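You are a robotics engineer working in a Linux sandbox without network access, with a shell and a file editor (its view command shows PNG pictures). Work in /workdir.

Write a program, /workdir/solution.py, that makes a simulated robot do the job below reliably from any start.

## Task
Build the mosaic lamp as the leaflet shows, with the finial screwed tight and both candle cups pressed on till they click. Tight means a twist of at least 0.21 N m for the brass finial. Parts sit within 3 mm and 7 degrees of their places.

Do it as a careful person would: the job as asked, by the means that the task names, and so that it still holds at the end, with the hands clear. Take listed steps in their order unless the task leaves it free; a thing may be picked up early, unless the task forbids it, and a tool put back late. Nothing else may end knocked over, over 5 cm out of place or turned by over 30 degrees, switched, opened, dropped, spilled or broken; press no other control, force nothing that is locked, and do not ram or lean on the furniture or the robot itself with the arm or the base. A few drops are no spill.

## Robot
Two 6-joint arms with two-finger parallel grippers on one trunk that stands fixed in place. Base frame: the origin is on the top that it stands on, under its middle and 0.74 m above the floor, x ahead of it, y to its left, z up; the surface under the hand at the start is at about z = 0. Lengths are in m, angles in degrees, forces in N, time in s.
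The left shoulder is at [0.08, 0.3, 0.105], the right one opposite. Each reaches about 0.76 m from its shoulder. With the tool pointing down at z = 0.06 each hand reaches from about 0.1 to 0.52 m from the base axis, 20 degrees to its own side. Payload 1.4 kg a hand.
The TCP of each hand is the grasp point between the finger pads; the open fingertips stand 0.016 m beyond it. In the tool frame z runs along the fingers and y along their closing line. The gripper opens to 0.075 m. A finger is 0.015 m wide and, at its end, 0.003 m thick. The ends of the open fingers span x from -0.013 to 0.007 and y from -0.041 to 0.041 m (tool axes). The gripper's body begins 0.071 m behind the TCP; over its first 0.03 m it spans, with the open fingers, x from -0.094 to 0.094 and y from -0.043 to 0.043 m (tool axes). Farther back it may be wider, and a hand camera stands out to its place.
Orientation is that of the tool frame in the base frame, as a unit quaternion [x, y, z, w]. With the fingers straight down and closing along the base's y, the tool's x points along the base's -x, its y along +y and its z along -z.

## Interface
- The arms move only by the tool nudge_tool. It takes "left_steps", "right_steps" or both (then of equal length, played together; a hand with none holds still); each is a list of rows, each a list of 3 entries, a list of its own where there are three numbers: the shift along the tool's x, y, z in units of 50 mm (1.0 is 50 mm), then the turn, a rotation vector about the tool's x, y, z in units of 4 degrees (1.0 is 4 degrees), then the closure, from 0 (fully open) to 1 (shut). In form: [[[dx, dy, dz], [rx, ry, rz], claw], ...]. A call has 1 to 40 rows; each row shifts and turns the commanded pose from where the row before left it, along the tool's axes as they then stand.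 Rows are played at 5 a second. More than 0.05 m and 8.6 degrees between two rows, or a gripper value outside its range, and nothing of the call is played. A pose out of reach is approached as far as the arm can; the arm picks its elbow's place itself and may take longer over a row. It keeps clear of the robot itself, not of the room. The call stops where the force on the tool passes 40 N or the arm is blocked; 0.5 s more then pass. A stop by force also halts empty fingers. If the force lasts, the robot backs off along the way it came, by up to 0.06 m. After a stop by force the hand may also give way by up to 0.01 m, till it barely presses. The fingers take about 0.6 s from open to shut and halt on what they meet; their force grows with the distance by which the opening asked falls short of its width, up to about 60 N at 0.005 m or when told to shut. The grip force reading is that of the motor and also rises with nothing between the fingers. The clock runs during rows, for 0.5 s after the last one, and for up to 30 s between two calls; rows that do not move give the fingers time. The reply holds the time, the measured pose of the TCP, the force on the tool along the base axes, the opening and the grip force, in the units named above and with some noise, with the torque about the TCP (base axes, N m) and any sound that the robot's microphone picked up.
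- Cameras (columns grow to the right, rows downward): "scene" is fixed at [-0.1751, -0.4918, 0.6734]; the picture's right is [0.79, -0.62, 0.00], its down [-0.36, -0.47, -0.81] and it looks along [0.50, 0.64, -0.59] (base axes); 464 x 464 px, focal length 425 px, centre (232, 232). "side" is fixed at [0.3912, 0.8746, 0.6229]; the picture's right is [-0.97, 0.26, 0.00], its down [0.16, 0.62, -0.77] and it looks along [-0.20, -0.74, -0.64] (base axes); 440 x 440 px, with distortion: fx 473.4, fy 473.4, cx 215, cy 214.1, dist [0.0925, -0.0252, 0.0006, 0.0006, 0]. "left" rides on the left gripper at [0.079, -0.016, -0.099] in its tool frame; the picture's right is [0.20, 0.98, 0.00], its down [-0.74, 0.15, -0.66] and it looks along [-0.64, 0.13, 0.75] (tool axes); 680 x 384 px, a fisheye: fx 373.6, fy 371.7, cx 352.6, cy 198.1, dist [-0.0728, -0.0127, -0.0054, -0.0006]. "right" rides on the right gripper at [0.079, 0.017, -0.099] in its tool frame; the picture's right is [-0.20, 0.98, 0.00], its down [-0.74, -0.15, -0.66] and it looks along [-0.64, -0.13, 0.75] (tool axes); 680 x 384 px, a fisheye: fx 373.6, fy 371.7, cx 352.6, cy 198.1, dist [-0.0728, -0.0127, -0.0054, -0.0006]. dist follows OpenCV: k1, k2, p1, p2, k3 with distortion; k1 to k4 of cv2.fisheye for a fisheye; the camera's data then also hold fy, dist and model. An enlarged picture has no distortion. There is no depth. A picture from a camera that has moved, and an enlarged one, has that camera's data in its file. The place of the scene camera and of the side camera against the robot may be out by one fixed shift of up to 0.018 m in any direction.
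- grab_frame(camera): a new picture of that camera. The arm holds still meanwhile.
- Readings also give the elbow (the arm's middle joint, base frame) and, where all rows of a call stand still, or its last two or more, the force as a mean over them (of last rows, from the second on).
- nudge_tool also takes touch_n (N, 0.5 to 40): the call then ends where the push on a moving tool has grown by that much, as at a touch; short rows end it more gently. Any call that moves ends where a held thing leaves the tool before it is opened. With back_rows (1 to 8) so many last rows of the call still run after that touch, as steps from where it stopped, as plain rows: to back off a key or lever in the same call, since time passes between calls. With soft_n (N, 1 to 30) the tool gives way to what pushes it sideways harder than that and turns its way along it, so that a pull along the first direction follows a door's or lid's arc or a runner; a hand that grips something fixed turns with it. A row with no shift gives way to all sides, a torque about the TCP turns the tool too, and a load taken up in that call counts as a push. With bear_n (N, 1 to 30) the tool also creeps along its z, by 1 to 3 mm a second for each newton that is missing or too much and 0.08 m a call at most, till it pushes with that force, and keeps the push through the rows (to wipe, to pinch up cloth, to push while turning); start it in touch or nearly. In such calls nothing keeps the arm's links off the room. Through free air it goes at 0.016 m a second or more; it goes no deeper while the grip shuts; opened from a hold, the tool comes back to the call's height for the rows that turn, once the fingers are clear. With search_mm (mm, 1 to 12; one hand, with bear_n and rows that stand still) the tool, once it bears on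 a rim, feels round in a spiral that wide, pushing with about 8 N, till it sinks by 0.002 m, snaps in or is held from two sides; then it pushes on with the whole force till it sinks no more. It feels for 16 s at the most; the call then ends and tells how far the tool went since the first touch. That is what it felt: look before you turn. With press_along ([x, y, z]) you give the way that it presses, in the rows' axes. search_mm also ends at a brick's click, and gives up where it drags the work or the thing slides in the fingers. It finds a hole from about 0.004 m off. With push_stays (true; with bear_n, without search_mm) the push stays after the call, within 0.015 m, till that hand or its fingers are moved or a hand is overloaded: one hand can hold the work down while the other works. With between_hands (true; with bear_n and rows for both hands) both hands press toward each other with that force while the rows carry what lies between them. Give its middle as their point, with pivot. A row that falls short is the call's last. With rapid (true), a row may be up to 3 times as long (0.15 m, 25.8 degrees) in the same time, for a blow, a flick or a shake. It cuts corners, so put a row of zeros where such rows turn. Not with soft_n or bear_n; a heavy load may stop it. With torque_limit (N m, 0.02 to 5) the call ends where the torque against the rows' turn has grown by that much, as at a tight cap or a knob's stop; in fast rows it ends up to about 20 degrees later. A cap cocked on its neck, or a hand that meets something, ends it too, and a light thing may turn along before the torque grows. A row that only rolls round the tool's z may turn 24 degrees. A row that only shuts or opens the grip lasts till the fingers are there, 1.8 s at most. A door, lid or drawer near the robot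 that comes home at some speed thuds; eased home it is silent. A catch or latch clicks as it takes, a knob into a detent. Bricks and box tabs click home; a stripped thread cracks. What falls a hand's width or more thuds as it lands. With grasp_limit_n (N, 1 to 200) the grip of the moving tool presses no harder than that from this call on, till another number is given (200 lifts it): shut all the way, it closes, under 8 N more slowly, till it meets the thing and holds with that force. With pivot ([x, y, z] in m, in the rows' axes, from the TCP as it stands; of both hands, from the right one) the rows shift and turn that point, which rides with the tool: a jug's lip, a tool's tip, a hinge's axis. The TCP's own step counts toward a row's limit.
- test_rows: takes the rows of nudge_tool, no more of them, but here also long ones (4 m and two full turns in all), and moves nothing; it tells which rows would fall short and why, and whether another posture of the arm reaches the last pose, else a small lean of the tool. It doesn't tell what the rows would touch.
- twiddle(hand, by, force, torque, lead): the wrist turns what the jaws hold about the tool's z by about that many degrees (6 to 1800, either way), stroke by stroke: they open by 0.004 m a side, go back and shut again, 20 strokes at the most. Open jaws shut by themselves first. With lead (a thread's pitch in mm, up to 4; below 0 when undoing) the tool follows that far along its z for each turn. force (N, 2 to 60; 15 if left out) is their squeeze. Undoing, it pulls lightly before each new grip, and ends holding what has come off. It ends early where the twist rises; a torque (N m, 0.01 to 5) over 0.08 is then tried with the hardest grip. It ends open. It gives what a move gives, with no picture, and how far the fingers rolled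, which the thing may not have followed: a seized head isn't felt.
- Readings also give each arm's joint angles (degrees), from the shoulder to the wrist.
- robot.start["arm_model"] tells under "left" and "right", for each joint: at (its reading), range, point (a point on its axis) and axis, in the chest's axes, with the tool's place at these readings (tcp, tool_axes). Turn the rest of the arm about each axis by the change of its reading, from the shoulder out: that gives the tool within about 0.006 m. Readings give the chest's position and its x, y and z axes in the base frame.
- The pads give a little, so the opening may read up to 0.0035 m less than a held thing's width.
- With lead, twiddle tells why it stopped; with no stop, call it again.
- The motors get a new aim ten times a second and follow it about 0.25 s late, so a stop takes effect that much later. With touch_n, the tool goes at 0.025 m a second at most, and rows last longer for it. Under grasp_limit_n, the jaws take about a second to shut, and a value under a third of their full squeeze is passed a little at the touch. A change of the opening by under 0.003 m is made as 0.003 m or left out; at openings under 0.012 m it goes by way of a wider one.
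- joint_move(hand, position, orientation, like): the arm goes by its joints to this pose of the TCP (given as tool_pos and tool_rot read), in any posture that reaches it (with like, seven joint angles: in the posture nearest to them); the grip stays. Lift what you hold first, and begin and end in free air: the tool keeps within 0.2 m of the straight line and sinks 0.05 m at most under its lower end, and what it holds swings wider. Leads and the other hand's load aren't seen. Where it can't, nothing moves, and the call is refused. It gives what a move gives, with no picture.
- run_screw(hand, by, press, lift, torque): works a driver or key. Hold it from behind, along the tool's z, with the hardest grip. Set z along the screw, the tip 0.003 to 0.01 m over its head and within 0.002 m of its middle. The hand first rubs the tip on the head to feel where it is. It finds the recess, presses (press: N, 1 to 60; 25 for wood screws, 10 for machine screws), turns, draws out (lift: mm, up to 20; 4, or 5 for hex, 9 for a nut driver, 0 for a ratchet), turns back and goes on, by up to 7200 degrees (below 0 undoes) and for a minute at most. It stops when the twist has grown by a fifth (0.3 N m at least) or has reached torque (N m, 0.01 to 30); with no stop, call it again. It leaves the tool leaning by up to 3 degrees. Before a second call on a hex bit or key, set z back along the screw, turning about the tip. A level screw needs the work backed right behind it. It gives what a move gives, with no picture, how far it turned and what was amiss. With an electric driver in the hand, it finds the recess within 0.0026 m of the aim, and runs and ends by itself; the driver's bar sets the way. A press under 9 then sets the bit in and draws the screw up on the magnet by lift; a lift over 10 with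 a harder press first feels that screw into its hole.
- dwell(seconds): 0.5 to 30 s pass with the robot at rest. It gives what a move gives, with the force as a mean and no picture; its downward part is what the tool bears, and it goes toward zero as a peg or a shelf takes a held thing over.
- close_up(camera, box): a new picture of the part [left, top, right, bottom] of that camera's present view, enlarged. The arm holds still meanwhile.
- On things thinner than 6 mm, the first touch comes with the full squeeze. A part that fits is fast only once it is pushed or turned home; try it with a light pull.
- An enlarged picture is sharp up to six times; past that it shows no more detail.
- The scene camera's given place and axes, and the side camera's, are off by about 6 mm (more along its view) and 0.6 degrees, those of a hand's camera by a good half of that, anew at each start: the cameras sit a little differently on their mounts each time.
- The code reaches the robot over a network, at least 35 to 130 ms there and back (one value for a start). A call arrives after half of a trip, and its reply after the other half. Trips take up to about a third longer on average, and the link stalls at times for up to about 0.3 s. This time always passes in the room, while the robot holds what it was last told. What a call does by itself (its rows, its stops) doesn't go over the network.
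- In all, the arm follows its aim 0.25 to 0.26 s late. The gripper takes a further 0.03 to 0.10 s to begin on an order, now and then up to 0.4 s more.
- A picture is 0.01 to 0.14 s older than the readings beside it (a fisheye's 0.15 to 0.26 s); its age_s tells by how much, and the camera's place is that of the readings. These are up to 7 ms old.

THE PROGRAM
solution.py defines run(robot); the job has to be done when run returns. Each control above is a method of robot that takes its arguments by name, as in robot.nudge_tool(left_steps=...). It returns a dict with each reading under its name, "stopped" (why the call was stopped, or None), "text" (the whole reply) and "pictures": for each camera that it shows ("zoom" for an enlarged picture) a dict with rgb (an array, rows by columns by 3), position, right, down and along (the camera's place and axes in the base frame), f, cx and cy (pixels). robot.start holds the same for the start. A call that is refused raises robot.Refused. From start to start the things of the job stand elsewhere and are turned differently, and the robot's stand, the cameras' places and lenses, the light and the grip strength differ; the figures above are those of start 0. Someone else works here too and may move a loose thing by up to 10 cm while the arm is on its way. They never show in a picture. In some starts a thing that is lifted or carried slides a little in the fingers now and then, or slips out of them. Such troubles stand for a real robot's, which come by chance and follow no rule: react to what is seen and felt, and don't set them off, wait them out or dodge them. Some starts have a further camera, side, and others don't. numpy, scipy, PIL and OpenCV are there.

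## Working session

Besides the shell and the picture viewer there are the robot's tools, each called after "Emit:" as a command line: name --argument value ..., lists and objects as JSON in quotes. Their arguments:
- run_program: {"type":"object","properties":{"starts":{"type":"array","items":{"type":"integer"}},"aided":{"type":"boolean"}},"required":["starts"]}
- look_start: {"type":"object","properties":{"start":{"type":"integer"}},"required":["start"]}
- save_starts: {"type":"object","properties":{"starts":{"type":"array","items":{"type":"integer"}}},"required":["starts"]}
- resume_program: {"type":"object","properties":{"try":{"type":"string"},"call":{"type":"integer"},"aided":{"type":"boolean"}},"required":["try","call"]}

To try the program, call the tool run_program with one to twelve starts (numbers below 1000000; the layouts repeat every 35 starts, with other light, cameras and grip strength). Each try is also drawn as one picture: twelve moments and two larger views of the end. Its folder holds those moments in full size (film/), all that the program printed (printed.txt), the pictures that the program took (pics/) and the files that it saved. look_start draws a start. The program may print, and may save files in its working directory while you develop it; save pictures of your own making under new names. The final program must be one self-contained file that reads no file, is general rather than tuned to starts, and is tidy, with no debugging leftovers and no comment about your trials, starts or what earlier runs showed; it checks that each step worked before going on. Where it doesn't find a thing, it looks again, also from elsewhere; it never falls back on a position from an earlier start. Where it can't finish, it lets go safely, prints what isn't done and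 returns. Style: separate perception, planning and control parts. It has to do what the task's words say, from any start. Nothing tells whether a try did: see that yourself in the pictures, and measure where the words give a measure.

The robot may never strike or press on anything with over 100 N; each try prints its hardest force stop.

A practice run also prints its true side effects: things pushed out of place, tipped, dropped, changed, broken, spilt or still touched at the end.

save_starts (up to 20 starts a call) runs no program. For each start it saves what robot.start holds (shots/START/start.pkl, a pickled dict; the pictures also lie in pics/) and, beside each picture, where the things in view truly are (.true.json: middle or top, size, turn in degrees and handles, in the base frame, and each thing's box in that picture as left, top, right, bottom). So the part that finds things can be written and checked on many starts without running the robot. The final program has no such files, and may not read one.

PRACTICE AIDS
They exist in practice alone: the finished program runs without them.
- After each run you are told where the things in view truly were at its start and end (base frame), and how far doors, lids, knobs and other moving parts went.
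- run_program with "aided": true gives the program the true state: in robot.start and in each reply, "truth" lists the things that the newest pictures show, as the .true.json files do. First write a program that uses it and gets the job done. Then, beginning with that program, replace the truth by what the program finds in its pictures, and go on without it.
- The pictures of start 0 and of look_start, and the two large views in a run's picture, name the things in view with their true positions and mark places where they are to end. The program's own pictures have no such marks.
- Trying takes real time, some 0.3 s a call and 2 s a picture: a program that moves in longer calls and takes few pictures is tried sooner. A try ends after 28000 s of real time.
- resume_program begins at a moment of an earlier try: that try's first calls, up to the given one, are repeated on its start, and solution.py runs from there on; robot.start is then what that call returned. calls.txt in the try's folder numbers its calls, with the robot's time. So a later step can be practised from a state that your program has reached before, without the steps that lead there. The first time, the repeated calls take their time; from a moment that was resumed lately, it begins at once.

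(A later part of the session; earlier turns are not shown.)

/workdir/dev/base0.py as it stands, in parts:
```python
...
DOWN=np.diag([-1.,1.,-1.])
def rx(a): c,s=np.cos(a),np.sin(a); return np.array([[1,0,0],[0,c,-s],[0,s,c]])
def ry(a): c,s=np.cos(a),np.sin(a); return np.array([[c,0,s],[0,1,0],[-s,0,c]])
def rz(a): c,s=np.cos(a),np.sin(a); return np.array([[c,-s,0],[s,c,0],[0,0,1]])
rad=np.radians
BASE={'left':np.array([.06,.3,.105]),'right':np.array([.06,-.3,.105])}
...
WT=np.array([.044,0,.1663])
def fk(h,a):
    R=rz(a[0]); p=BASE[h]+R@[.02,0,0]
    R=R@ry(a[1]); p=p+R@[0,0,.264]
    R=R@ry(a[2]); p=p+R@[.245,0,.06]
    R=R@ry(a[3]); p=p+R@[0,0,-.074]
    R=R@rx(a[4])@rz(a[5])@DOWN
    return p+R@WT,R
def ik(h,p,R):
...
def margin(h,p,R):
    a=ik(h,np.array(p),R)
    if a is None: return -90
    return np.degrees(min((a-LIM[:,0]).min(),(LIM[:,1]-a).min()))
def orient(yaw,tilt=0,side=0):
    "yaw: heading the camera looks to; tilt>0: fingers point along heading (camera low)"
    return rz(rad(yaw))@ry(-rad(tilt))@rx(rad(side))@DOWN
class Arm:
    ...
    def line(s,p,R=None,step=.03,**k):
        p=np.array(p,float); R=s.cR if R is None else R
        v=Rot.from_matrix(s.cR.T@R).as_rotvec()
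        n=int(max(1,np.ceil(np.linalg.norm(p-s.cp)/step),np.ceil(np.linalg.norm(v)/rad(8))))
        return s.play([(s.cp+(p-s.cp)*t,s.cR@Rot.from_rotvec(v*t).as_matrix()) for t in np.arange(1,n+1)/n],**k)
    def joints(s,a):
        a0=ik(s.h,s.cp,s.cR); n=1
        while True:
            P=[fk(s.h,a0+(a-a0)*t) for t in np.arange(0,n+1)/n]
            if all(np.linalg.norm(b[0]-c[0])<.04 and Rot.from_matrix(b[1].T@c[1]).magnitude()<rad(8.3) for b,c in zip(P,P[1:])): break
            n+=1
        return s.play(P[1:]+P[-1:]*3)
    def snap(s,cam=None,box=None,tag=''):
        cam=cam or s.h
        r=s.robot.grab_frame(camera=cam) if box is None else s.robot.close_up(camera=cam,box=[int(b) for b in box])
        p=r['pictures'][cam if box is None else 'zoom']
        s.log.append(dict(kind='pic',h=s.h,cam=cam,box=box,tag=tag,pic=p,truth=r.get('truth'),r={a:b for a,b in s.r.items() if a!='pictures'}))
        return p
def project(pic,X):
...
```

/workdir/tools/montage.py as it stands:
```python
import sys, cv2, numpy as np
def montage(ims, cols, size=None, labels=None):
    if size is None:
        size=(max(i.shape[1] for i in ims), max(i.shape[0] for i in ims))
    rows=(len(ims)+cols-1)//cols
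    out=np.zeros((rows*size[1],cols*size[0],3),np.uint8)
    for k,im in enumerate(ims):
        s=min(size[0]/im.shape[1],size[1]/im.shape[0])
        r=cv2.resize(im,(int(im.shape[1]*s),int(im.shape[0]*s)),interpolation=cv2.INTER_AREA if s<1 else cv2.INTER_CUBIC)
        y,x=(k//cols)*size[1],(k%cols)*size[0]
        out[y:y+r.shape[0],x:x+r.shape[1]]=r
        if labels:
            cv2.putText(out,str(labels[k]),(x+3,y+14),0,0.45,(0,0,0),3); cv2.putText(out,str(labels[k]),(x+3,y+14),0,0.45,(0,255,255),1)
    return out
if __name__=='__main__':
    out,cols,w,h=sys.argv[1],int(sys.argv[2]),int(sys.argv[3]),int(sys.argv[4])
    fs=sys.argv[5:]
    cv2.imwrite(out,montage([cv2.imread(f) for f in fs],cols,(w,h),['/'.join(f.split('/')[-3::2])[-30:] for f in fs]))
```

View /workdir/view/m1.png

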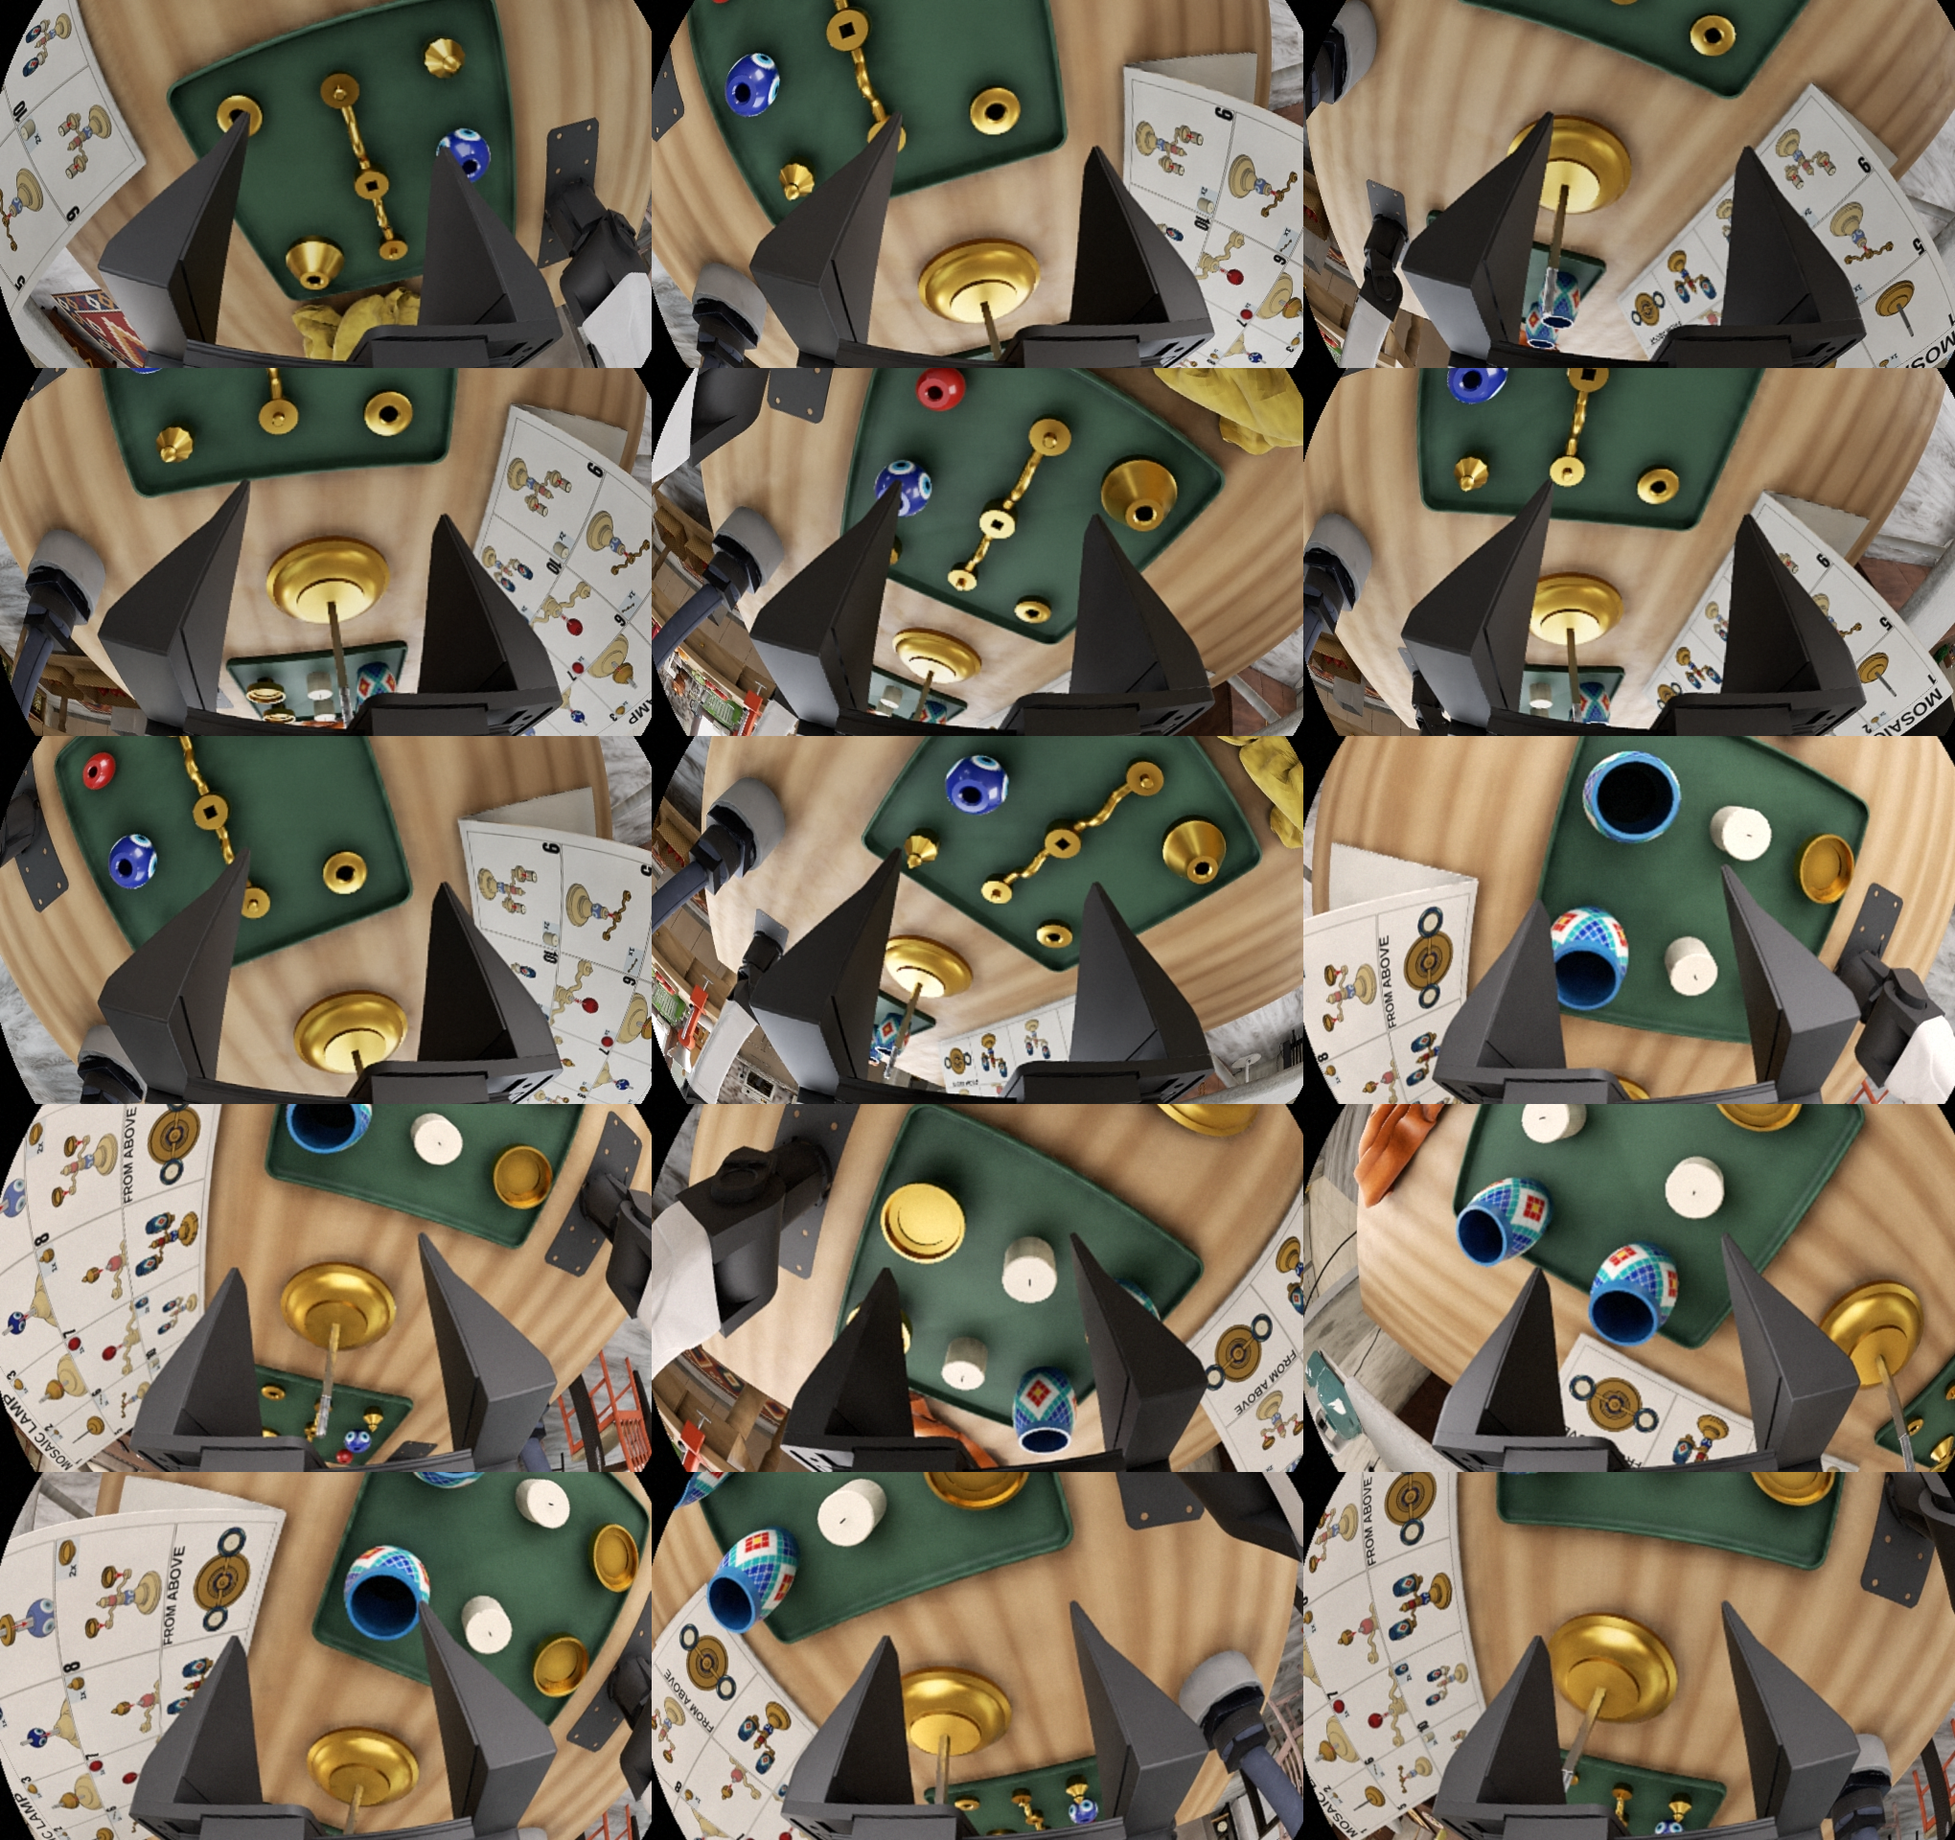

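```bash
cd /workdir; python3 - <<'E'
import sys; sys.path[:0]=['dev','tools']
from base0 import *
from montage import montage
ims=[]
for run in ('004_start9','004_start1'):
  log=pickle.load(open(f'runs/{run}/log.pkl','rb'))
  T={}
  for e in log:
    if e['kind']=='pic':
        for t in e['truth']:
            if 'size' in t and 'tray' not in t['name'] and 'leaf' not in t['name']: T[(t['name'],tuple(t['centre']))]=t
  for e in [e for e in log if e['kind']=='pic'][4::12]:
    im=e['pic']['rgb'][...,::-1].copy()
    for t in T.values():
        a=np.linspace(0,6.28,40); r=t['size'][1]/2; z=t['centre'][2] if 'foot' not in t['name'] else .005
        uv=project(e['pic'],np.c_[t['centre'][0]+r*np.cos(a),t['centre'][1]+r*np.sin(a),z+0*a])
        cv2.polylines(im,[uv.astype(np.int32)],True,(255,0,255),1)
    ims.append(im)
cv2.imwrite('view/m1.png',montage(ims[:12],3))
E
```

```text
(no output)
```

View /workdir/view/m1.png

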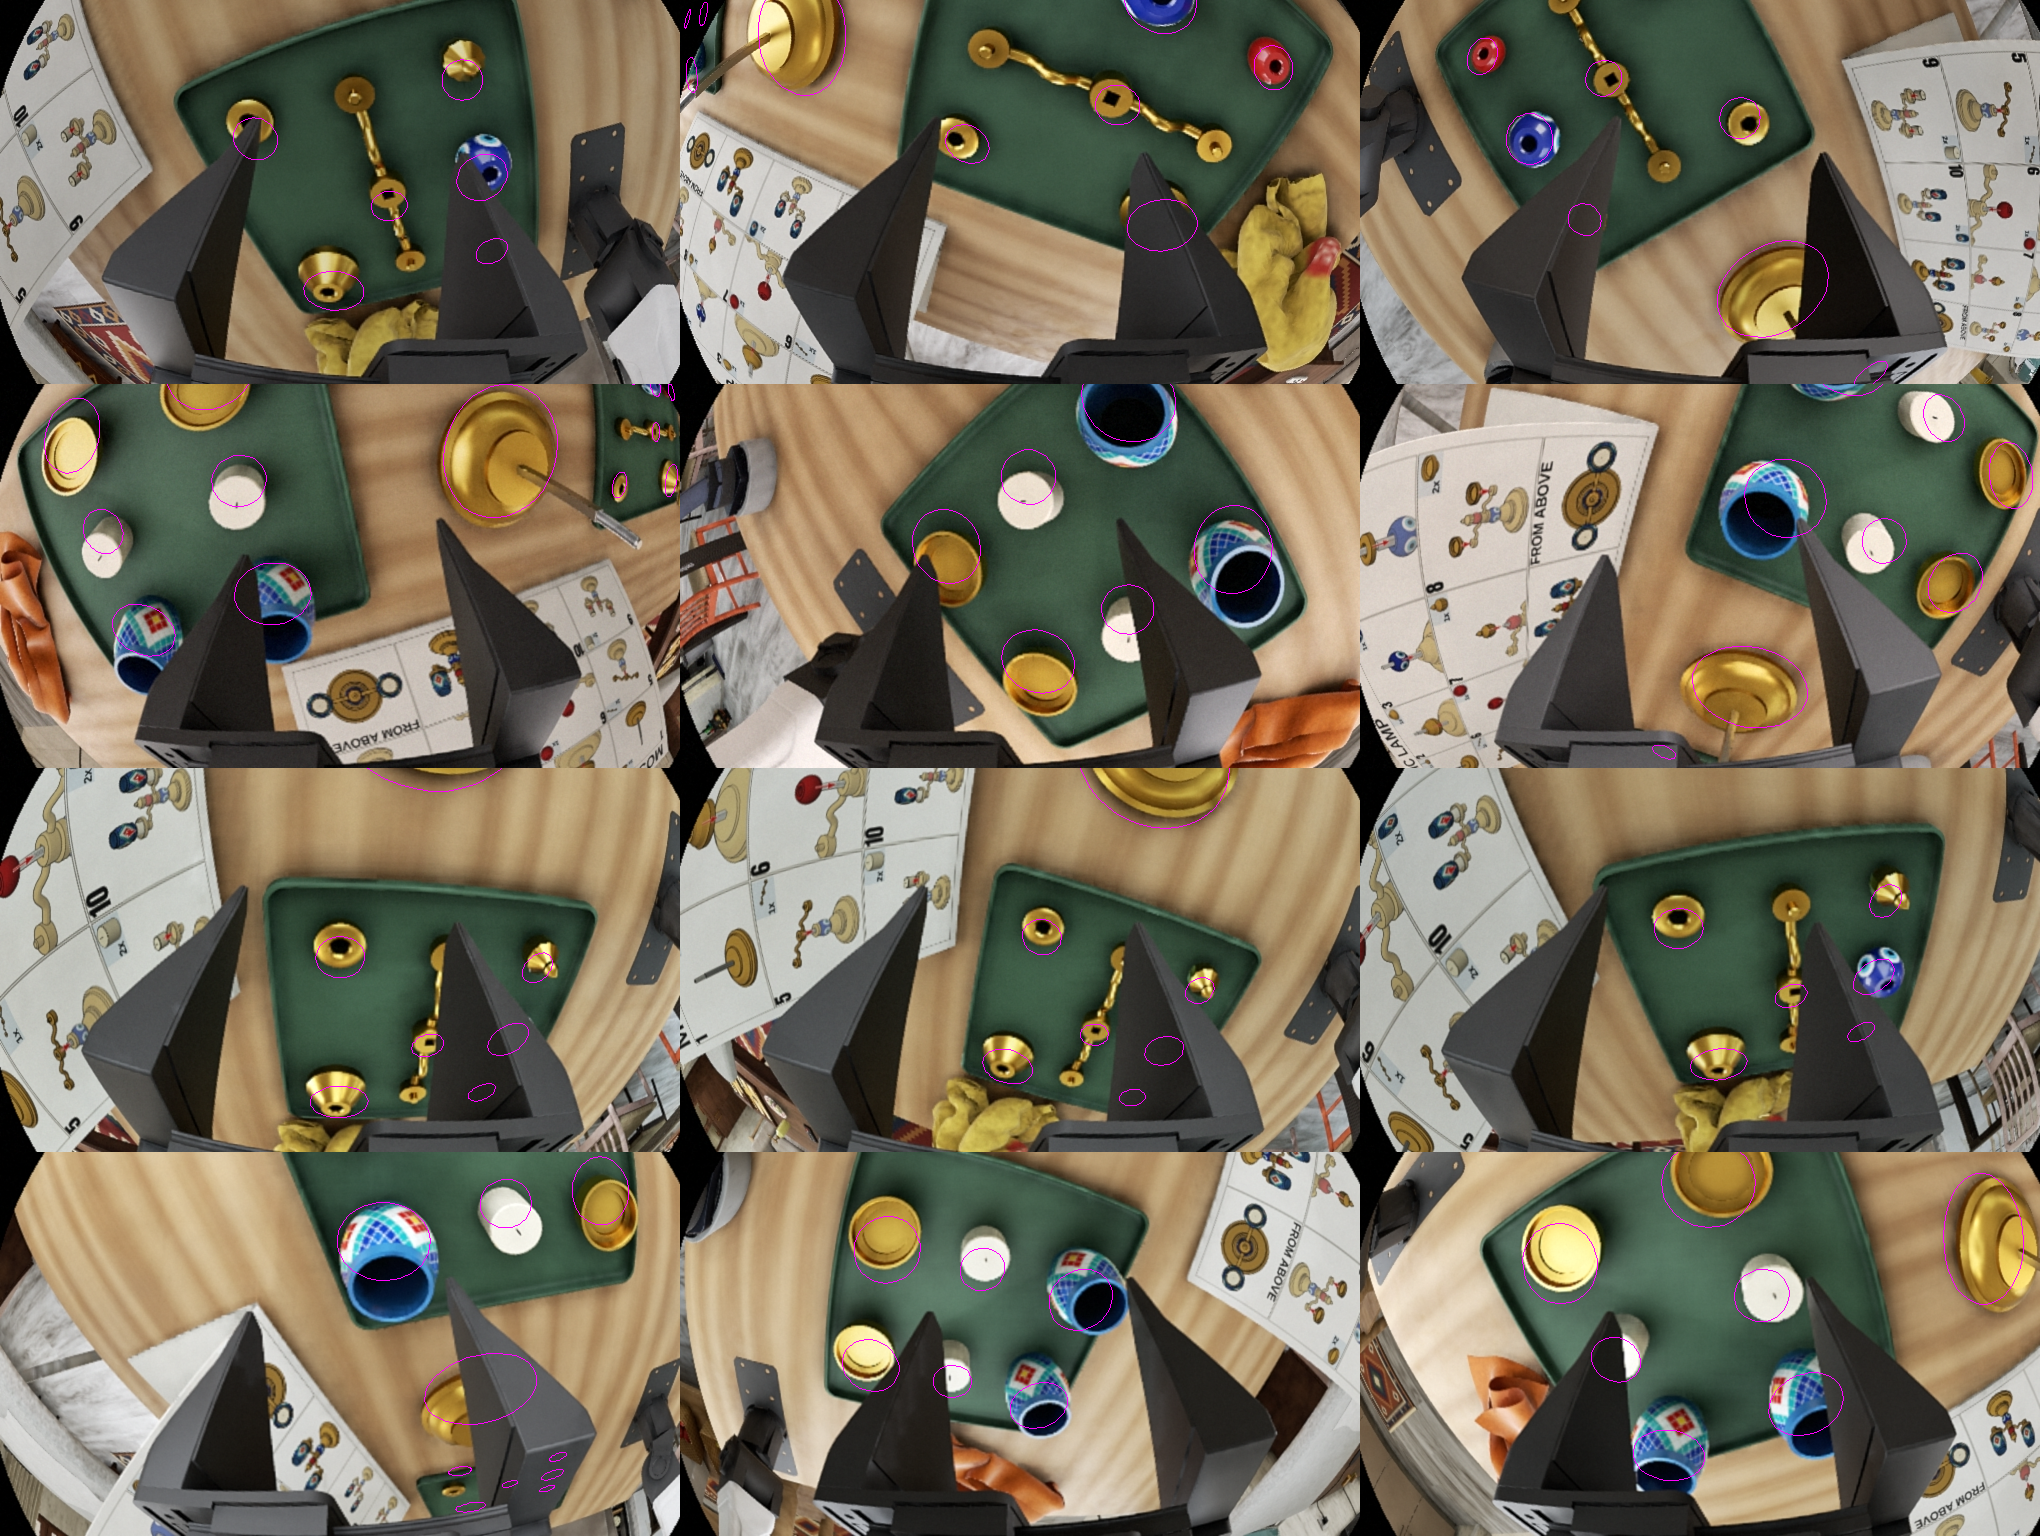

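```bash
cd /workdir; cat > dev/sfm.py <<'E'
import sys; sys.path[:0]=['dev','tools']
from base0 import *
import scipy.sparse as sp, scipy.sparse.linalg as spl, time
np.set_printoptions(precision=2,suppress=True,linewidth=200)
def rays(pic,uv):
    x=(uv[:,0]-pic['cx'])/pic['f']; y=(uv[:,1]-pic['cy'])/pic.get('fy',pic['f']); d=np.hypot(x,y)+1e-12; t=d.copy(); k=pic['dist']
    for _ in range(8):
        t-=(t*(1+k[0]*t**2+k[1]*t**4+k[2]*t**6+k[3]*t**8)-d)/(1+3*k[0]*t**2+5*k[1]*t**4+7*k[2]*t**6+9*k[3]*t**8)
    return np.c_[x/d*np.sin(t),y/d*np.sin(t),np.cos(t)]
def skew(v):
    S=np.zeros(v.shape[:-1]+(3,3)); S[...,0,1]=-v[...,2];S[...,0,2]=v[...,1];S[...,1,0]=v[...,2];S[...,1,2]=-v[...,0];S[...,2,0]=-v[...,1];S[...,2,1]=v[...,0]; return S
def sfm(run,off=0.5):
    log=pickle.load(open(f'runs/{run}/log.pkl','rb'))
    E=[]
    for i,e in enumerate(log):
        if e['kind']=='pic' and e['cam'] in('left','right') and e['box'] is None:
            e['prev']=[m for m in log[:i] if m['kind']=='move' and m['h']==e['cam']][-2:]
            E.append(e)
    sift=cv2.SIFT_create(contrastThreshold=.02,enable_precise_upscale=True)
    masks={}
    for h in('left','right'):
        st=np.array([e['pic']['rgb'] for e in E if e['cam']==h]).astype(float)
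        m=(np.percentile(st.max(3)-st.min(3),80,axis=0)>14).astype(np.uint8)
        masks[h]=cv2.erode(m,np.ones((11,11)))
    F=[]
    for e in E:
        p=e['pic']; k,d=sift.detectAndCompute(cv2.cvtColor(p['rgb'],cv2.COLOR_RGB2GRAY),masks[e['cam']])
        ok=np.array([a.size<8 for a in k]); uv=np.array([a.pt for a in k])[ok]+off; d=d[ok]; d=np.sqrt(d/d.sum(1,keepdims=True))
        r=rays(p,uv); ok=r[:,2]>.55
        F.append((r[ok],d[ok]))
    C=np.array([e['pic']['position'] for e in E]); Rc=np.array([Rot.from_matrix(np.c_[e['pic']['right'],e['pic']['down'],e['pic']['along']]).as_matrix() for e in E])
    par={}
    def find(a):
        while par.setdefault(a,a)!=a: a=par[a]
        return a
    for i in range(len(E)):
        for j in range(i):
            S=F[i][1]@F[j][1].T; b=S.argmax(1); o=np.sort(S,1); ok=(np.sqrt(np.maximum(2-2*o[:,-1],0))<.7*np.sqrt(2-2*o[:,-2]))&(S.argmax(0)[b]==np.arange(len(b)))
            a=np.flatnonzero(ok); b=b[ok]
            if len(a)<12: continue
            A,B=F[i][0][a],F[j][0][b]
            _,m=cv2.findEssentialMat(A[:,:2]/A[:,2:],B[:,:2]/B[:,2:],np.eye(3),cv2.RANSAC,.99,.002)
            if m is None or m.sum()<12: continue
            for x,y in zip(a[m.ravel()>0],b[m.ravel()>0]): par[find((i,x))]=find((j,y))
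    tr={}
    for a in list(par): tr.setdefault(find(a),[]).append(a)
    tr=[t for t in tr.values() if len(t)>=3 and len({a for a,_ in t})==len(t)]
    X=[];ci=[];pi=[];ob=[]
    for t in tr:
        c=[a for a,_ in t]; r=np.array([F[a][0][b] for a,b in t]); w=np.einsum('nij,nj->ni',Rc[c],r)
        M=np.eye(3)-w[:,:,None]*w[:,None]; x=np.linalg.solve(M.sum(0)+1e-3*np.eye(3),np.einsum('nij,nj->i',M,C[c])+1e-3*(C[c[0]]+w[0]))
        if (((x-C[c])*w).sum(1)<.05).any(): x=C[c[0]]+w[0]*1.5
        ci+=c; pi+=[len(X)]*len(c); ob+=list(r); X.append(x)
    X=np.array(X);ci=np.array(ci);pi=np.array(pi);ob=np.array(ob); n=len(E)
    C0,R0=C.copy(),Rc.copy()
    for it in range(60):
        sg=max(.001,.05*.8**it)
        v=X[pi]-C[ci]; d=np.linalg.norm(v,axis=1); u=v/d[:,None]; w=np.einsum('nij,nj->ni',Rc[ci],ob); r=u-w; e=np.linalg.norm(r,axis=1)
        W=1/sg/np.sqrt(1+(e/sg)**2)**2
        Ju=(np.eye(3)-u[:,:,None]*u[:,None])/d[:,None,None]
        J=np.concatenate([-Ju,skew(w),Ju],2)*W[:,None,None]
        cols=np.concatenate([ci[:,None]*6+np.arange(6),6*n+pi[:,None]*3+np.arange(3)],1)
        Js=sp.csr_matrix((J.ravel(),(np.repeat(np.arange(3*len(r)),9),np.repeat(cols,3,0).ravel())),shape=(3*len(r),6*n+3*len(X)))
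        pw=np.r_[np.tile([1/.01]*3+[1/.05]*3,n),np.repeat(1/(.3*np.linalg.norm(X-[.3,0,.3],axis=1)),3)]**2
        pr=np.r_[np.c_[C-C0,Rot.from_matrix(Rc@R0.transpose(0,2,1)).as_rotvec()].ravel(),np.zeros(3*len(X))]
        H=(Js.T@Js+sp.diags(pw)).tocsc(); g=Js.T@(r*W[:,None]).ravel()+pw*pr
        Hpp=H[6*n:,6*n:].tobsr((3,3)); Hi=sp.bsr_matrix((np.linalg.inv(Hpp.data),Hpp.indices,Hpp.indptr)); Hcp=H[:6*n,6*n:]
        S=(H[:6*n,:6*n]-Hcp@Hi@Hcp.T).toarray(); dc=-np.linalg.solve(S,g[:6*n]-Hcp@(Hi@g[6*n:])); dx=-Hi@(g[6*n:]+Hcp.T@dc)
        dc=dc.reshape(-1,6); C=C+dc[:,:3]; Rc=Rot.from_rotvec(dc[:,3:]).as_matrix()@Rc; X=X+dx.reshape(-1,3)
    print(run,len(X),len(r),'median px',np.median(e)*373,np.bincount(ci[e<.002],minlength=n))
    for e_ in E: e_['pic']={k:v for k,v in e_['pic'].items() if k!='rgb'}
    pickle.dump(dict(E=E,C=C,Rc=Rc,C0=C0,R0=R0,X=X,S=S,cnt=np.bincount(ci[e<.002],minlength=n)),open(f'runs/{run}/sfm.pkl','wb'))
if __name__=='__main__':
    for r in sys.argv[1:]: sfm(r)
E
time python3 dev/sfm.py 004_start9 004_start1
```

```text
004_start9 1951 11413 median px 0.21756881151517762 [  4  67  44 163 115 109 138 129  79  35 167  37  95  59  69 159  65 124 159  86  50  31  59  92 185 144 133 122  55 145 152 179 135  89  78 127 122 121 127 120 174 156 124 227 198  94  88 261 164
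 184   6  73  58  39 243 112  37  59  29  54  55 120 226  87 127 144 244 136  45 172 138 184 211  74]
004_start1 1990 10023 median px 0.19163988641681542 [120  22 111 146 144  68 140  39  95 139  98  94 162  53 173  80  60 132  50  59 124 153  84  95 100 163 158  32 128 105  93 132 139 101 136 148 102  72 115 114 116  98 134 152 151 163  91  52  71
  61 107 118  72  99 101  48  87  88  40  64  90 131  48 122 135  70 108  76 121  78  61  69  55  71]
real	1m37.825s
user	3m0.232s
sys	0m0.926s
```

```bash
cd /workdir; cat > dev/fitk.py <<'E'
import sys; sys.path[:0]=['dev','tools']
from base0 import *
from scipy.optimize import least_squares
np.set_printoptions(precision=2,suppress=True,linewidth=200)
def chain(h,a):
    R=rz(a[0]); P=[BASE[h]]; A=[np.array([0,0,1.])]; p=BASE[h]+R@[.02,0,0]; P.append(p); A.append(R[:,1])
    R=R@ry(a[1]); p=p+R@[0,0,.264]; P.append(p); A.append(R[:,1])
    R=R@ry(a[2]); p=p+R@[.245,0,.06]; P.append(p); A.append(R[:,1])
    R=R@ry(a[3]); p=p+R@[0,0,-.074]; P.append(p); A.append(R[:,0])
    R=R@rx(a[4]); P.append(p); A.append(R[:,2]); R=R@rz(a[5])@DOWN
    return np.array(P),np.array(A),p+R@WT,R
def grav(h,a):
    P,A,p,R=chain(h,a)
    M=[(1,1.5,(P[1]+P[2])/2),(2,1.0,(P[2]+P[3])/2),(3,.47,P[3]*.3+P[4]*.7),(4,.4,P[4]+R[:,2]*.0),(5,.7,P[4]+R@[.005,0,.085])]
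    return np.array([sum(A[j]@np.cross(c-P[j],[0,0,-9.8*m]) for k,m,c in M if k>=j) for j in range(6)])
def load(run):
    D=pickle.load(open(f'runs/{run}/sfm.pkl','rb')); O=[]
    for i,e in enumerate(D['E']):
        if D['cnt'][i]<40 or not e['prev']: continue
        h=e['cam']; r=e['r']; p=np.array(r[h+'_tool_pos']); R=Rot.from_quat(r[h+'_tool_rot']).as_matrix(); a=ik(h,p,R)
        ac=ik(h,e['prev'][-1]['cp'],e['prev'][-1]['cR']); ap=ik(h,e['prev'][0]['cp'],e['prev'][0]['cR'])
        O.append(dict(h=h,a=a,dir=np.clip((ac-ap)/rad(2),-1,1),lag=ac-a,tau=grav(h,a),mp=R.T@(D['C0'][i]-p),mR=R.T@D['R0'][i],C=D['C'][i],R=D['Rc'][i]))
    return O
FE={'off':lambda o:np.ones(6),'tau':lambda o:o['tau'],'dir':lambda o:o['dir'],'gain':lambda o:o['a'],'sgn':lambda o:np.tanh(o['tau']/.05),'sq':lambda o:o['a']**2,'lag':lambda o:np.degrees(o['lag'])}
def fit(O,names,show=False):
    for o in O: o['F']=np.array([FE[n](o) for n in names])
    k=6*len(names)+6
    def res(x,raw=False):
        out=[]; G=Rot.from_rotvec(rad(x[3:6])).as_matrix()
        for o in O:
            y=x[7:7+k] if o['h']=='left' else x[7+k:]
            p,R=fk(o['h'],o['a']+rad((y[6:].reshape(-1,6)*o['F']).sum(0)))
            C=p+R@(o['mp']+y[:3]/1000); Rc=R@Rot.from_rotvec(rad(y[3:6])).as_matrix()@o['mR']
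            dC=(G@(o['C']-[.3,0,.3]))*(1+x[6]/100)+[.3,0,.3]+x[:3]/1000-C; dR=Rot.from_matrix(G@o['R']@Rc.T).as_rotvec()
            out.append(np.r_[dC*1000,np.degrees(dR)])
        out=np.array(out)
        if raw: return out
        return np.r_[(out/[.7,.7,.7,.15,.15,.15]).ravel(),x[7:]/3]
    s=least_squares(res,np.zeros(7+2*k),loss='soft_l1',max_nfev=15); r=res(s.x,True)
    print(names,'rms',np.sqrt((r**2).mean(0)),'mad',np.median(abs(r),0)*1.48,'G',s.x[:7])
    for j,h in enumerate('lr'):
        y=s.x[7+j*k:7+j*k+k].reshape(-1,6); print('  ',h,'mount',y[0],*[f'{n} {v}' for n,v in zip(names,y[1:])])
    return r
if __name__=='__main__':
  for run in sys.argv[1:]:
    O=load(run)
    for names in (['off'],['off','dir'],['off','tau'],['off','gain'],['off','dir','tau','sgn'],['off','dir','tau','gain','sq']): fit(O,names)
E
time python3 dev/fitk.py 004_start9 004_start1
```

```text
['off'] rms [0.5  0.62 0.61 0.14 0.14 0.13] mad [0.47 0.65 0.64 0.19 0.12 0.17] G [-6.87 -6.27  0.32  0.06  2.48 -0.72 -0.76]
   l mount [-7.56 -0.41 -0.66 -0.19 -0.08  0.76] off [-1.15  0.11  0.03  1.53  0.43  2.15]
   r mount [ 1.6   1.87 -2.19 -0.2   0.21 -1.11] off [-1.    0.19  0.04  3.67  0.62 -2.36]
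['off', 'dir'] rms [0.4  0.4  0.54 0.12 0.12 0.05] mad [0.35 0.41 0.45 0.13 0.1  0.05] G [-6.28 -7.01  0.47  0.09  2.53 -0.81 -0.72]
   l mount [-7.28 -0.72 -0.49 -0.19 -0.06  0.59] off [-1.22  0.37 -0.31  1.66  0.42  1.97] dir [-0.15 -0.02 -0.05 -0.09 -0.1  -0.04]
   r mount [ 2.06  1.95 -3.73 -0.17  0.19 -1.08] off [-1.13  0.22  0.38  3.37  0.65 -2.27] dir [-0.13  0.01  0.01 -0.05 -0.07 -0.02]
['off', 'tau'] rms [1.06 1.64 0.74 0.09 0.11 0.14] mad [0.96 1.17 0.61 0.07 0.11 0.18] G [-3.2  -2.14 -1.13  0.17  2.7  -0.47 -0.01]
   l mount [-3.79 -0.9  -0.98 -0.2   0.06  1.17] off [-0.16  0.38 -0.13  1.28  0.32  1.87] tau [-0.    0.04  0.01  0.63  1.48  0.06]
   r mount [ 2.47  1.87 -0.47 -0.16  0.26 -0.97] off [-0.71  1.24 -0.51  3.39  0.79 -2.27] tau [-0.    0.   -0.03  0.76  0.55  0.  ]
['off', 'gain'] rms [0.35 0.56 0.48 0.07 0.1  0.12] mad [0.32 0.64 0.5  0.08 0.09 0.11] G [-6.09 -6.44 -0.5   0.17  2.68 -0.76 -0.83]
   l mount [-7.46 -0.43 -0.27 -0.15 -0.01  0.82] off [-1.31  0.35 -0.1   1.45  0.39  2.12] gain [-0.37 -0.33 -0.68 -1.1  -0.7  -0.03]
   r mount [ 1.53  1.86 -1.76 -0.16  0.27 -1.07] off [-0.94  0.36  0.08  3.31  0.79 -2.35] gain [-0.34  0.14 -0.04 -1.35 -0.53  0.02]
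['off', 'dir', 'tau', 'sgn'] rms [0.54 0.81 0.45 0.07 0.06 0.05] mad [0.57 0.67 0.5  0.06 0.05 0.04] G [-5.81 -6.81 -1.42  0.06  2.68 -0.71 -0.57]
   l mount [-7.79 -0.16 -1.42 -0.19  0.03  0.72] off [-1.02  0.11  0.11  1.05  0.28  2.01] dir [-0.14 -0.01 -0.05 -0.03 -0.04 -0.04] tau [-0.   -0.01  0.05  0.13  0.56  0.02] sgn [0.   0.11 0.11 0.11 0.06 0.35]
   r mount [ 3.04  2.01 -1.15 -0.14  0.3  -1.03] off [-1.    0.18 -0.44  3.53  0.69 -2.25] dir [-0.14  0.03  0.04  0.01 -0.04 -0.03] tau [0.   0.03 0.17 0.34 0.23 0.  ] sgn [ 0.    0.18 -0.44  0.14  0.13  0.04]
['off', 'dir', 'tau', 'gain', 'sq'] rms [1.51 2.06 1.01 0.1  0.13 0.08] mad [1.3  0.95 0.77 0.09 0.12 0.08] G [-1.2  -0.81 -0.96  0.2   2.41 -0.37  0.29]
   l mount [-2.09 -0.69 -0.59 -0.23  0.01  0.84] off [ 0.08  0.23 -0.11  0.99  0.47  1.25] dir [-0.19 -0.06 -0.02  0.03 -0.04  0.01] tau [ 0.    0.08  0.01  0.42  0.36 -0.01] gain [-0.1  -0.15 -0.1  -0.58 -0.4  -0.1 ] sq [-0.21  0.06 -0.05  0.22  0.08  0.03]
   r mount [ 1.52  1.3  -0.53 -0.11  0.26 -0.67] off [-0.86  0.75 -0.27  2.92  0.79 -1.66] dir [-0.12 -0.03  0.02  0.11 -0.05 -0.05] tau [-0.    0.14 -0.14  0.51  0.01 -0.01] gain [-0.33 -0.51  0.7  -0.6  -0.13  0.03] sq [0.06 0.05 0.5  0.15 0.02 0.01]
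['off'] rms [0.5  0.57 0.49 0.11 0.13 0.15] mad [0.44 0.58 0.53 0.13 0.11 0.19] G [ 3.45 -7.99 -0.35 -0.66  0.44 -0.86 -0.13]
   l mount [-7.35  0.54  3.42  0.1  -0.13 -0.86] off [-2.    0.4  -0.49 -0.9   0.87  0.15]
   r mount [-1.13  0.61 -3.75  0.32  0.05 -1.05] off [-1.48  0.51  0.75  1.96 -0.89  0.53]
['off', 'dir'] rms [0.39 0.41 0.48 0.09 0.12 0.08] mad [0.31 0.39 0.45 0.09 0.1  0.05] G [ 4.38 -7.78 -0.32 -0.74  0.58 -0.87 -0.21]
   l mount [-7.36  0.54  3.2   0.11 -0.11 -0.91] off [-2.05  0.63 -0.59 -0.9   0.82  0.18] dir [-0.13  0.01  0.02 -0.04 -0.08 -0.01]
   r mount [-0.95  0.5  -3.75  0.36  0.08 -1.  ] off [-1.51  0.76  0.4   2.21 -0.83  0.59] dir [-0.13  0.    0.   -0.02 -0.11 -0.04]
['off', 'tau'] rms [0.39 0.62 0.49 0.06 0.09 0.15] mad [0.36 0.65 0.44 0.06 0.09 0.19] G [ 3.29 -7.66 -0.99 -0.8   0.68 -0.81 -0.15]
   l mount [-7.21  0.97  2.49  0.11 -0.04 -0.65] off [-1.9   0.24  0.74 -1.23  0.78  0.33] tau [ 0.    0.02 -0.13  0.52  0.83  0.12]
   r mount [-1.11  0.29 -1.85  0.36  0.14 -1.18] off [-1.44  0.33  0.27  2.44 -0.76  0.4 ] tau [-0.    0.03  0.    0.6   1.5  -0.01]
['off', 'gain'] rms [0.41 0.53 0.5  0.06 0.11 0.13] mad [0.3  0.53 0.47 0.07 0.08 0.15] G [ 4.29 -8.06 -0.6  -0.81  0.76 -0.93 -0.18]
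   l mount [-7.43  0.52  3.98  0.12 -0.07 -0.9 ] off [-2.02  0.7  -0.69 -0.88  0.8   0.18] gain [-0.37  0.15  0.08 -0.72 -0.51  0.01]
   r mount [-1.14  0.61 -2.93  0.34  0.11 -1.02] off [-1.4   0.65  0.31  2.33 -0.72  0.56] gain [-0.24  0.22 -0.03 -0.62 -0.94  0.  ]
['off', 'dir', 'tau', 'sgn'] rms [0.33 0.4  0.46 0.05 0.07 0.08] mad [0.28 0.3  0.38 0.05 0.07 0.06] G [ 4.36 -7.86 -2.62 -0.81  0.75 -0.88 -0.18]
   l mount [-7.33  0.59  3.82  0.11 -0.05 -0.92] off [-2.05  0.24 -0.18 -1.22  0.79  0.15] dir [-0.13  0.01  0.02 -0.   -0.05 -0.01] tau [ 0.    0.03  0.04  0.15  0.28 -0.  ] sgn [ 0.    0.24 -0.18  0.08  0.06  0.06]
   r mount [-0.88  0.49 -2.8   0.39  0.14 -1.01] off [-1.53  0.24  0.79  1.9  -0.71  0.58] dir [-0.12 -0.02  0.02  0.03 -0.06 -0.03] tau [ 0.    0.04 -0.17  0.58  0.7   0.  ] sgn [-0.    0.24  0.79  0.08  0.08 -0.01]
['off', 'dir', 'tau', 'gain', 'sq'] rms [0.29 0.38 0.44 0.05 0.08 0.07] mad [0.29 0.3  0.36 0.05 0.09 0.06] G [ 4.65 -8.01 -3.12 -0.81  0.78 -0.91 -0.12]
   l mount [-7.27  0.62  4.04  0.12 -0.04 -0.92] off [-2.05  0.93 -0.9  -1.23  0.79  0.17] dir [-0.13 -0.    0.01 -0.02 -0.04 -0.03] tau [-0.   -0.04  0.13  0.46  0.67  0.68] gain [ 0.01  0.69  0.3   0.14 -0.04  0.01] sq [-0.07 -0.01 -0.18 -0.29  0.16 -0.02]
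   r mount [-0.79  0.51 -2.59  0.39  0.12 -0.99] off [-1.72  0.93  1.34  1.95 -0.67  0.64] dir [-0.14 -0.02  0.03  0.   -0.07 -0.03] tau [ 0.   -0.04 -0.11  1.01 -0.02 -0.19] gain [ 0.31  0.67  0.09  0.15 -0.7  -0.01] sq [-0.15  0.15 -0.08 -0.66 -0.54 -0.01]
real	0m50.937s
user	1m6.449s
sys	0m0.068s
```

```bash
cd /workdir
cat > dev/e2.py <<'E'
OFF={'left':rad([-1.15,.11,.03,1.53,.43,2.15]),'right':rad([-1,.19,.04,3.67,.62,-2.36])}
MNT={'left':[-7.56,-.41,-.66,-.19,-.08,.76],'right':[1.6,1.87,-2.19,-.2,.21,-1.11]}
def truepic(A,pic):
    h=A.h; p,R=fk(h,ik(h,A.p,A.R)+OFF[h]); m=np.array(MNT[h]); Q=R@Rot.from_rotvec(rad(m[3:])).as_matrix()@A.R.T
    return dict(pic,position=p+R@(A.R.T@(pic['position']-A.p)+m[:3]/1000),**{k:Q@pic[k] for k in('right','down','along')})
def run(robot):
    log=[]; A={h:Arm(robot,h,log) for h in ('left','right')}
    park={'left':rad([25,-10,0,-10,0,0]),'right':rad([-25,-10,0,-10,0,0])}
    for h in A:
        A[h].joints(rad([0,0,-5,-10,0,0])); A[h].joints(park[h])
    def zoom(a,c,r,tag,cam=None,pic=None):
        uv=project(pic,np.array(c)+r*np.array([[0,0,0],pic['right'],pic['down']])); s=max(abs(uv[1:]-uv[0]).max(),30)
        H,W=pic['rgb'].shape[:2]
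        a.snap(cam,np.clip(np.r_[uv[0]-s,uv[0]+s],0,[W,H,W,H]),tag)
    def view(h,tag,c,r,views):
        a=A[h]
        for yaw,tilt,d in views:
            R=orient(yaw,tilt); ray=np.array([-.52,.11 if h=='left' else -.11,.85]); p=np.array(c)-R@ray*d-R@[.079,-.016 if h=='left' else .016,-.099]
            if margin(h,p,R)<1: print('skip',tag,yaw,tilt,margin(h,p,R)); continue
            q=ik(h,p,R)-OFF[h]*[1,1,1,0,1,0]; up=q.copy(); up[1]-=rad(12); up[2]-=rad(14)
            a.joints(up); a.joints(q); pic=truepic(a,a.snap(tag=tag)); zoom(a,c,r,tag,pic=pic); a.joints(up)
    view('left','bell',[.335,.27,.02],.04,[(0,35,.17),(-100,-25,.17)])
    view('left','collar',[.335,.11,.01],.026,[(-10,30,.18),(60,-25,.17)])
    view('left','hub',[.26,.195,.016],.03,[(-30,20,.19),(-120,-25,.17)])
    view('left','arm',[.26,.15,.016],.06,[(-10,25,.19)])
    view('left','blue',[.185,.19,.021],.03,[(-120,35,.17),(-130,-25,.18)])
    view('left','red',[.185,.275,.016],.024,[(-100,35,.17),(-100,-25,.18)])
    view('left','finial',[.185,.11,.024],.028,[(-130,40,.16),(30,-25,.18)])
    A['left'].joints(park['left'])
    view('right','cup',[.178,-.28,.018],.04,[(-85,40,.16),(-85,-25,.19)])
    view('right','candle',[.258,-.28,.02],.03,[(-80,38,.16),(-85,-25,.19)])
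    view('right','shade',[.34,-.28,.039],.05,[(0,42,.18),(-85,-25,.21)])
    view('right','foot',[.285,-.07,.012],.075,[(70,35,.24),(60,0,.24)])
    view('right','rod',[.285,-.07,.14],.03,[(60,45,.17)])
    A['right'].joints(park['right'])
    a=A['left']
    a.joints(rad([-30,-10,0,-10,0,0]))
    for yaw,claw in ((-35,0),(-35,1),(50,.5),(-120,0)):
        a.claw=claw; p=np.array([.27,.16,.15]); a.joints(ik('left',p,orient(yaw)))
        for cam in('scene','side'): zoom(a,p+[0,0,.07]+orient(yaw)@[-.0,0,0],.125,'grip',cam,robot.start['pictures'][cam])
    for claw in (0,.3,.6,1):
        a.claw=claw; a.line(a.cp); print(a.r['left_opening']); a.snap(tag='fing'); a.snap(box=[220,60,480,320],tag='fing')
    pickle.dump(log,open('log.pkl','wb'))
E
cat dev/base0.py dev/e2.py > solution.py
```

```text
(no output)
```

Emit:
run_program --starts '[9]'

```text
start 9: the program ran to its end; ended at 186 s after 131 calls; force stops 0; side effects: none; picture: runs/005_start9/film.png
truly, at the start (base frame, m): brass bell middle [0.335, 0.27, 0.02], turned -90.0 degrees; blue eye bead middle [0.185, 0.19, 0.021], turned -90.0 degrees; brass collar middle [0.335, 0.11, 0.01], turned -90.0 degrees; two-armed bracket middle [0.26, 0.195, 0.016], turned -90.0 degrees; red bead middle [0.185, 0.275, 0.016], turned -90.0 degrees; votive candle middle [0.258, -0.28, 0.02], turned -90.0 degrees; mosaic shade middle [0.34, -0.28, 0.039], turned -90.0 degrees; votive candle middle [0.258, -0.39, 0.02], turned -90.0 degrees; mosaic shade middle [0.34, -0.39, 0.039], turned -90.0 degrees; brass finial middle [0.185, 0.11, 0.024], turned 90.0 degrees; candle cup middle [0.178, -0.28, 0.018], turned 90.0 degrees; candle cup middle [0.178, -0.39, 0.018], turned 90.0 degrees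; yellow t-shirt middle [0.335, 0.434, 0.035], its own corners (two of the hem, then the upper outer ends) [[0.356, 0.344, 0.014], [0.369, 0.429, 0.002], [0.407, 0.504, 0.001], [0.245, 0.395, 0.004]], the middle of its top edge [0.294, 0.52, 0.004], 22% lying open; green shade tray middle [0.26, -0.335, 0.007], turned -90.0 degrees; green stem tray middle [0.26, 0.195, 0.007], turned -90.0 degrees; lamp leaflet middle [0.534, -0.093, 0.133], turned -91.0 degrees
truly, at the end (base frame, m): brass bell middle [0.335, 0.27, 0.02], turned -90.0 degrees; blue eye bead middle [0.185, 0.19, 0.021], turned -90.0 degrees; brass collar middle [0.335, 0.11, 0.01], turned -90.0 degrees; two-armed bracket middle [0.26, 0.195, 0.016], turned -90.0 degrees; red bead middle [0.185, 0.275, 0.016], turned -90.0 degrees; votive candle middle [0.258, -0.28, 0.02], turned -90.0 degrees; mosaic shade middle [0.34, -0.28, 0.039], turned -90.0 degrees; votive candle middle [0.258, -0.39, 0.02], turned -90.0 degrees; mosaic shade middle [0.34, -0.39, 0.039], turned -90.0 degrees; brass finial middle [0.185, 0.11, 0.024], turned 90.0 degrees; candle cup middle [0.178, -0.28, 0.018], turned 90.0 degrees; candle cup middle [0.178, -0.39, 0.018], turned 90.0 degrees; green stem tray middle [0.26, 0.195, 0.007], turned -90.0 degrees; green shade tray middle [0.26, -0.335, 0.007], turned -90.0 degrees; orange napkin middle [0.319, -0.567, 0.018], its own corners [[0.327, -0.548, 0.001], [0.421, -0.593, 0.001], [0.231, -0.557, 0.04], [0.183, -0.553, 0.001]], 22% lying open; lamp foot middle [0.285, -0.07, 0.08], turned -90.0 degrees
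STOP None ["left hand out of reach, approached as far as the arm can: row 4 (row 4: the arm would meet the robot's body; short by 0.004 m and 1.0 degrees)"]
skip red -100 35 -13.444264050221486
skip cup -85 40 -21.861843450885633
0.0751
0.0531
0.0299
0.0
```

```bash
cd /workdir; cat runs/005_start9/printed.txt; python3 - <<'E'
import sys; sys.path[:0]=['dev','tools']
from base0 import *
from montage import montage
log=pickle.load(open('runs/005_start9/log.pkl','rb'))
Z=[(i,e) for i,e in enumerate(log) if e['kind']=='pic' and e['box'] is not None]
for name,sel,c,s in (('m1',[z for z in Z if z[1]['tag'] not in('grip','fing')],5,400),('m2',[z for z in Z if z[1]['tag'] in('grip','fing')],4,480)):
    cv2.imwrite(f'view/{name}.png',montage([e['pic']['rgb'][...,::-1] if e['cam'] in('scene','side') else e['pic']['rgb'][::-1,::-1,::-1] for _,e in sel],c,(s,s),[f"{i} {e['tag']}" for i,e in sel]))
E
```

```text
STOP None ["left hand out of reach, approached as far as the arm can: row 4 (row 4: the arm would meet the robot's body; short by 0.004 m and 1.0 degrees)"]
skip red -100 35 -13.444264050221486
skip cup -85 40 -21.861843450885633
0.0751
0.0531
0.0299
0.0
```

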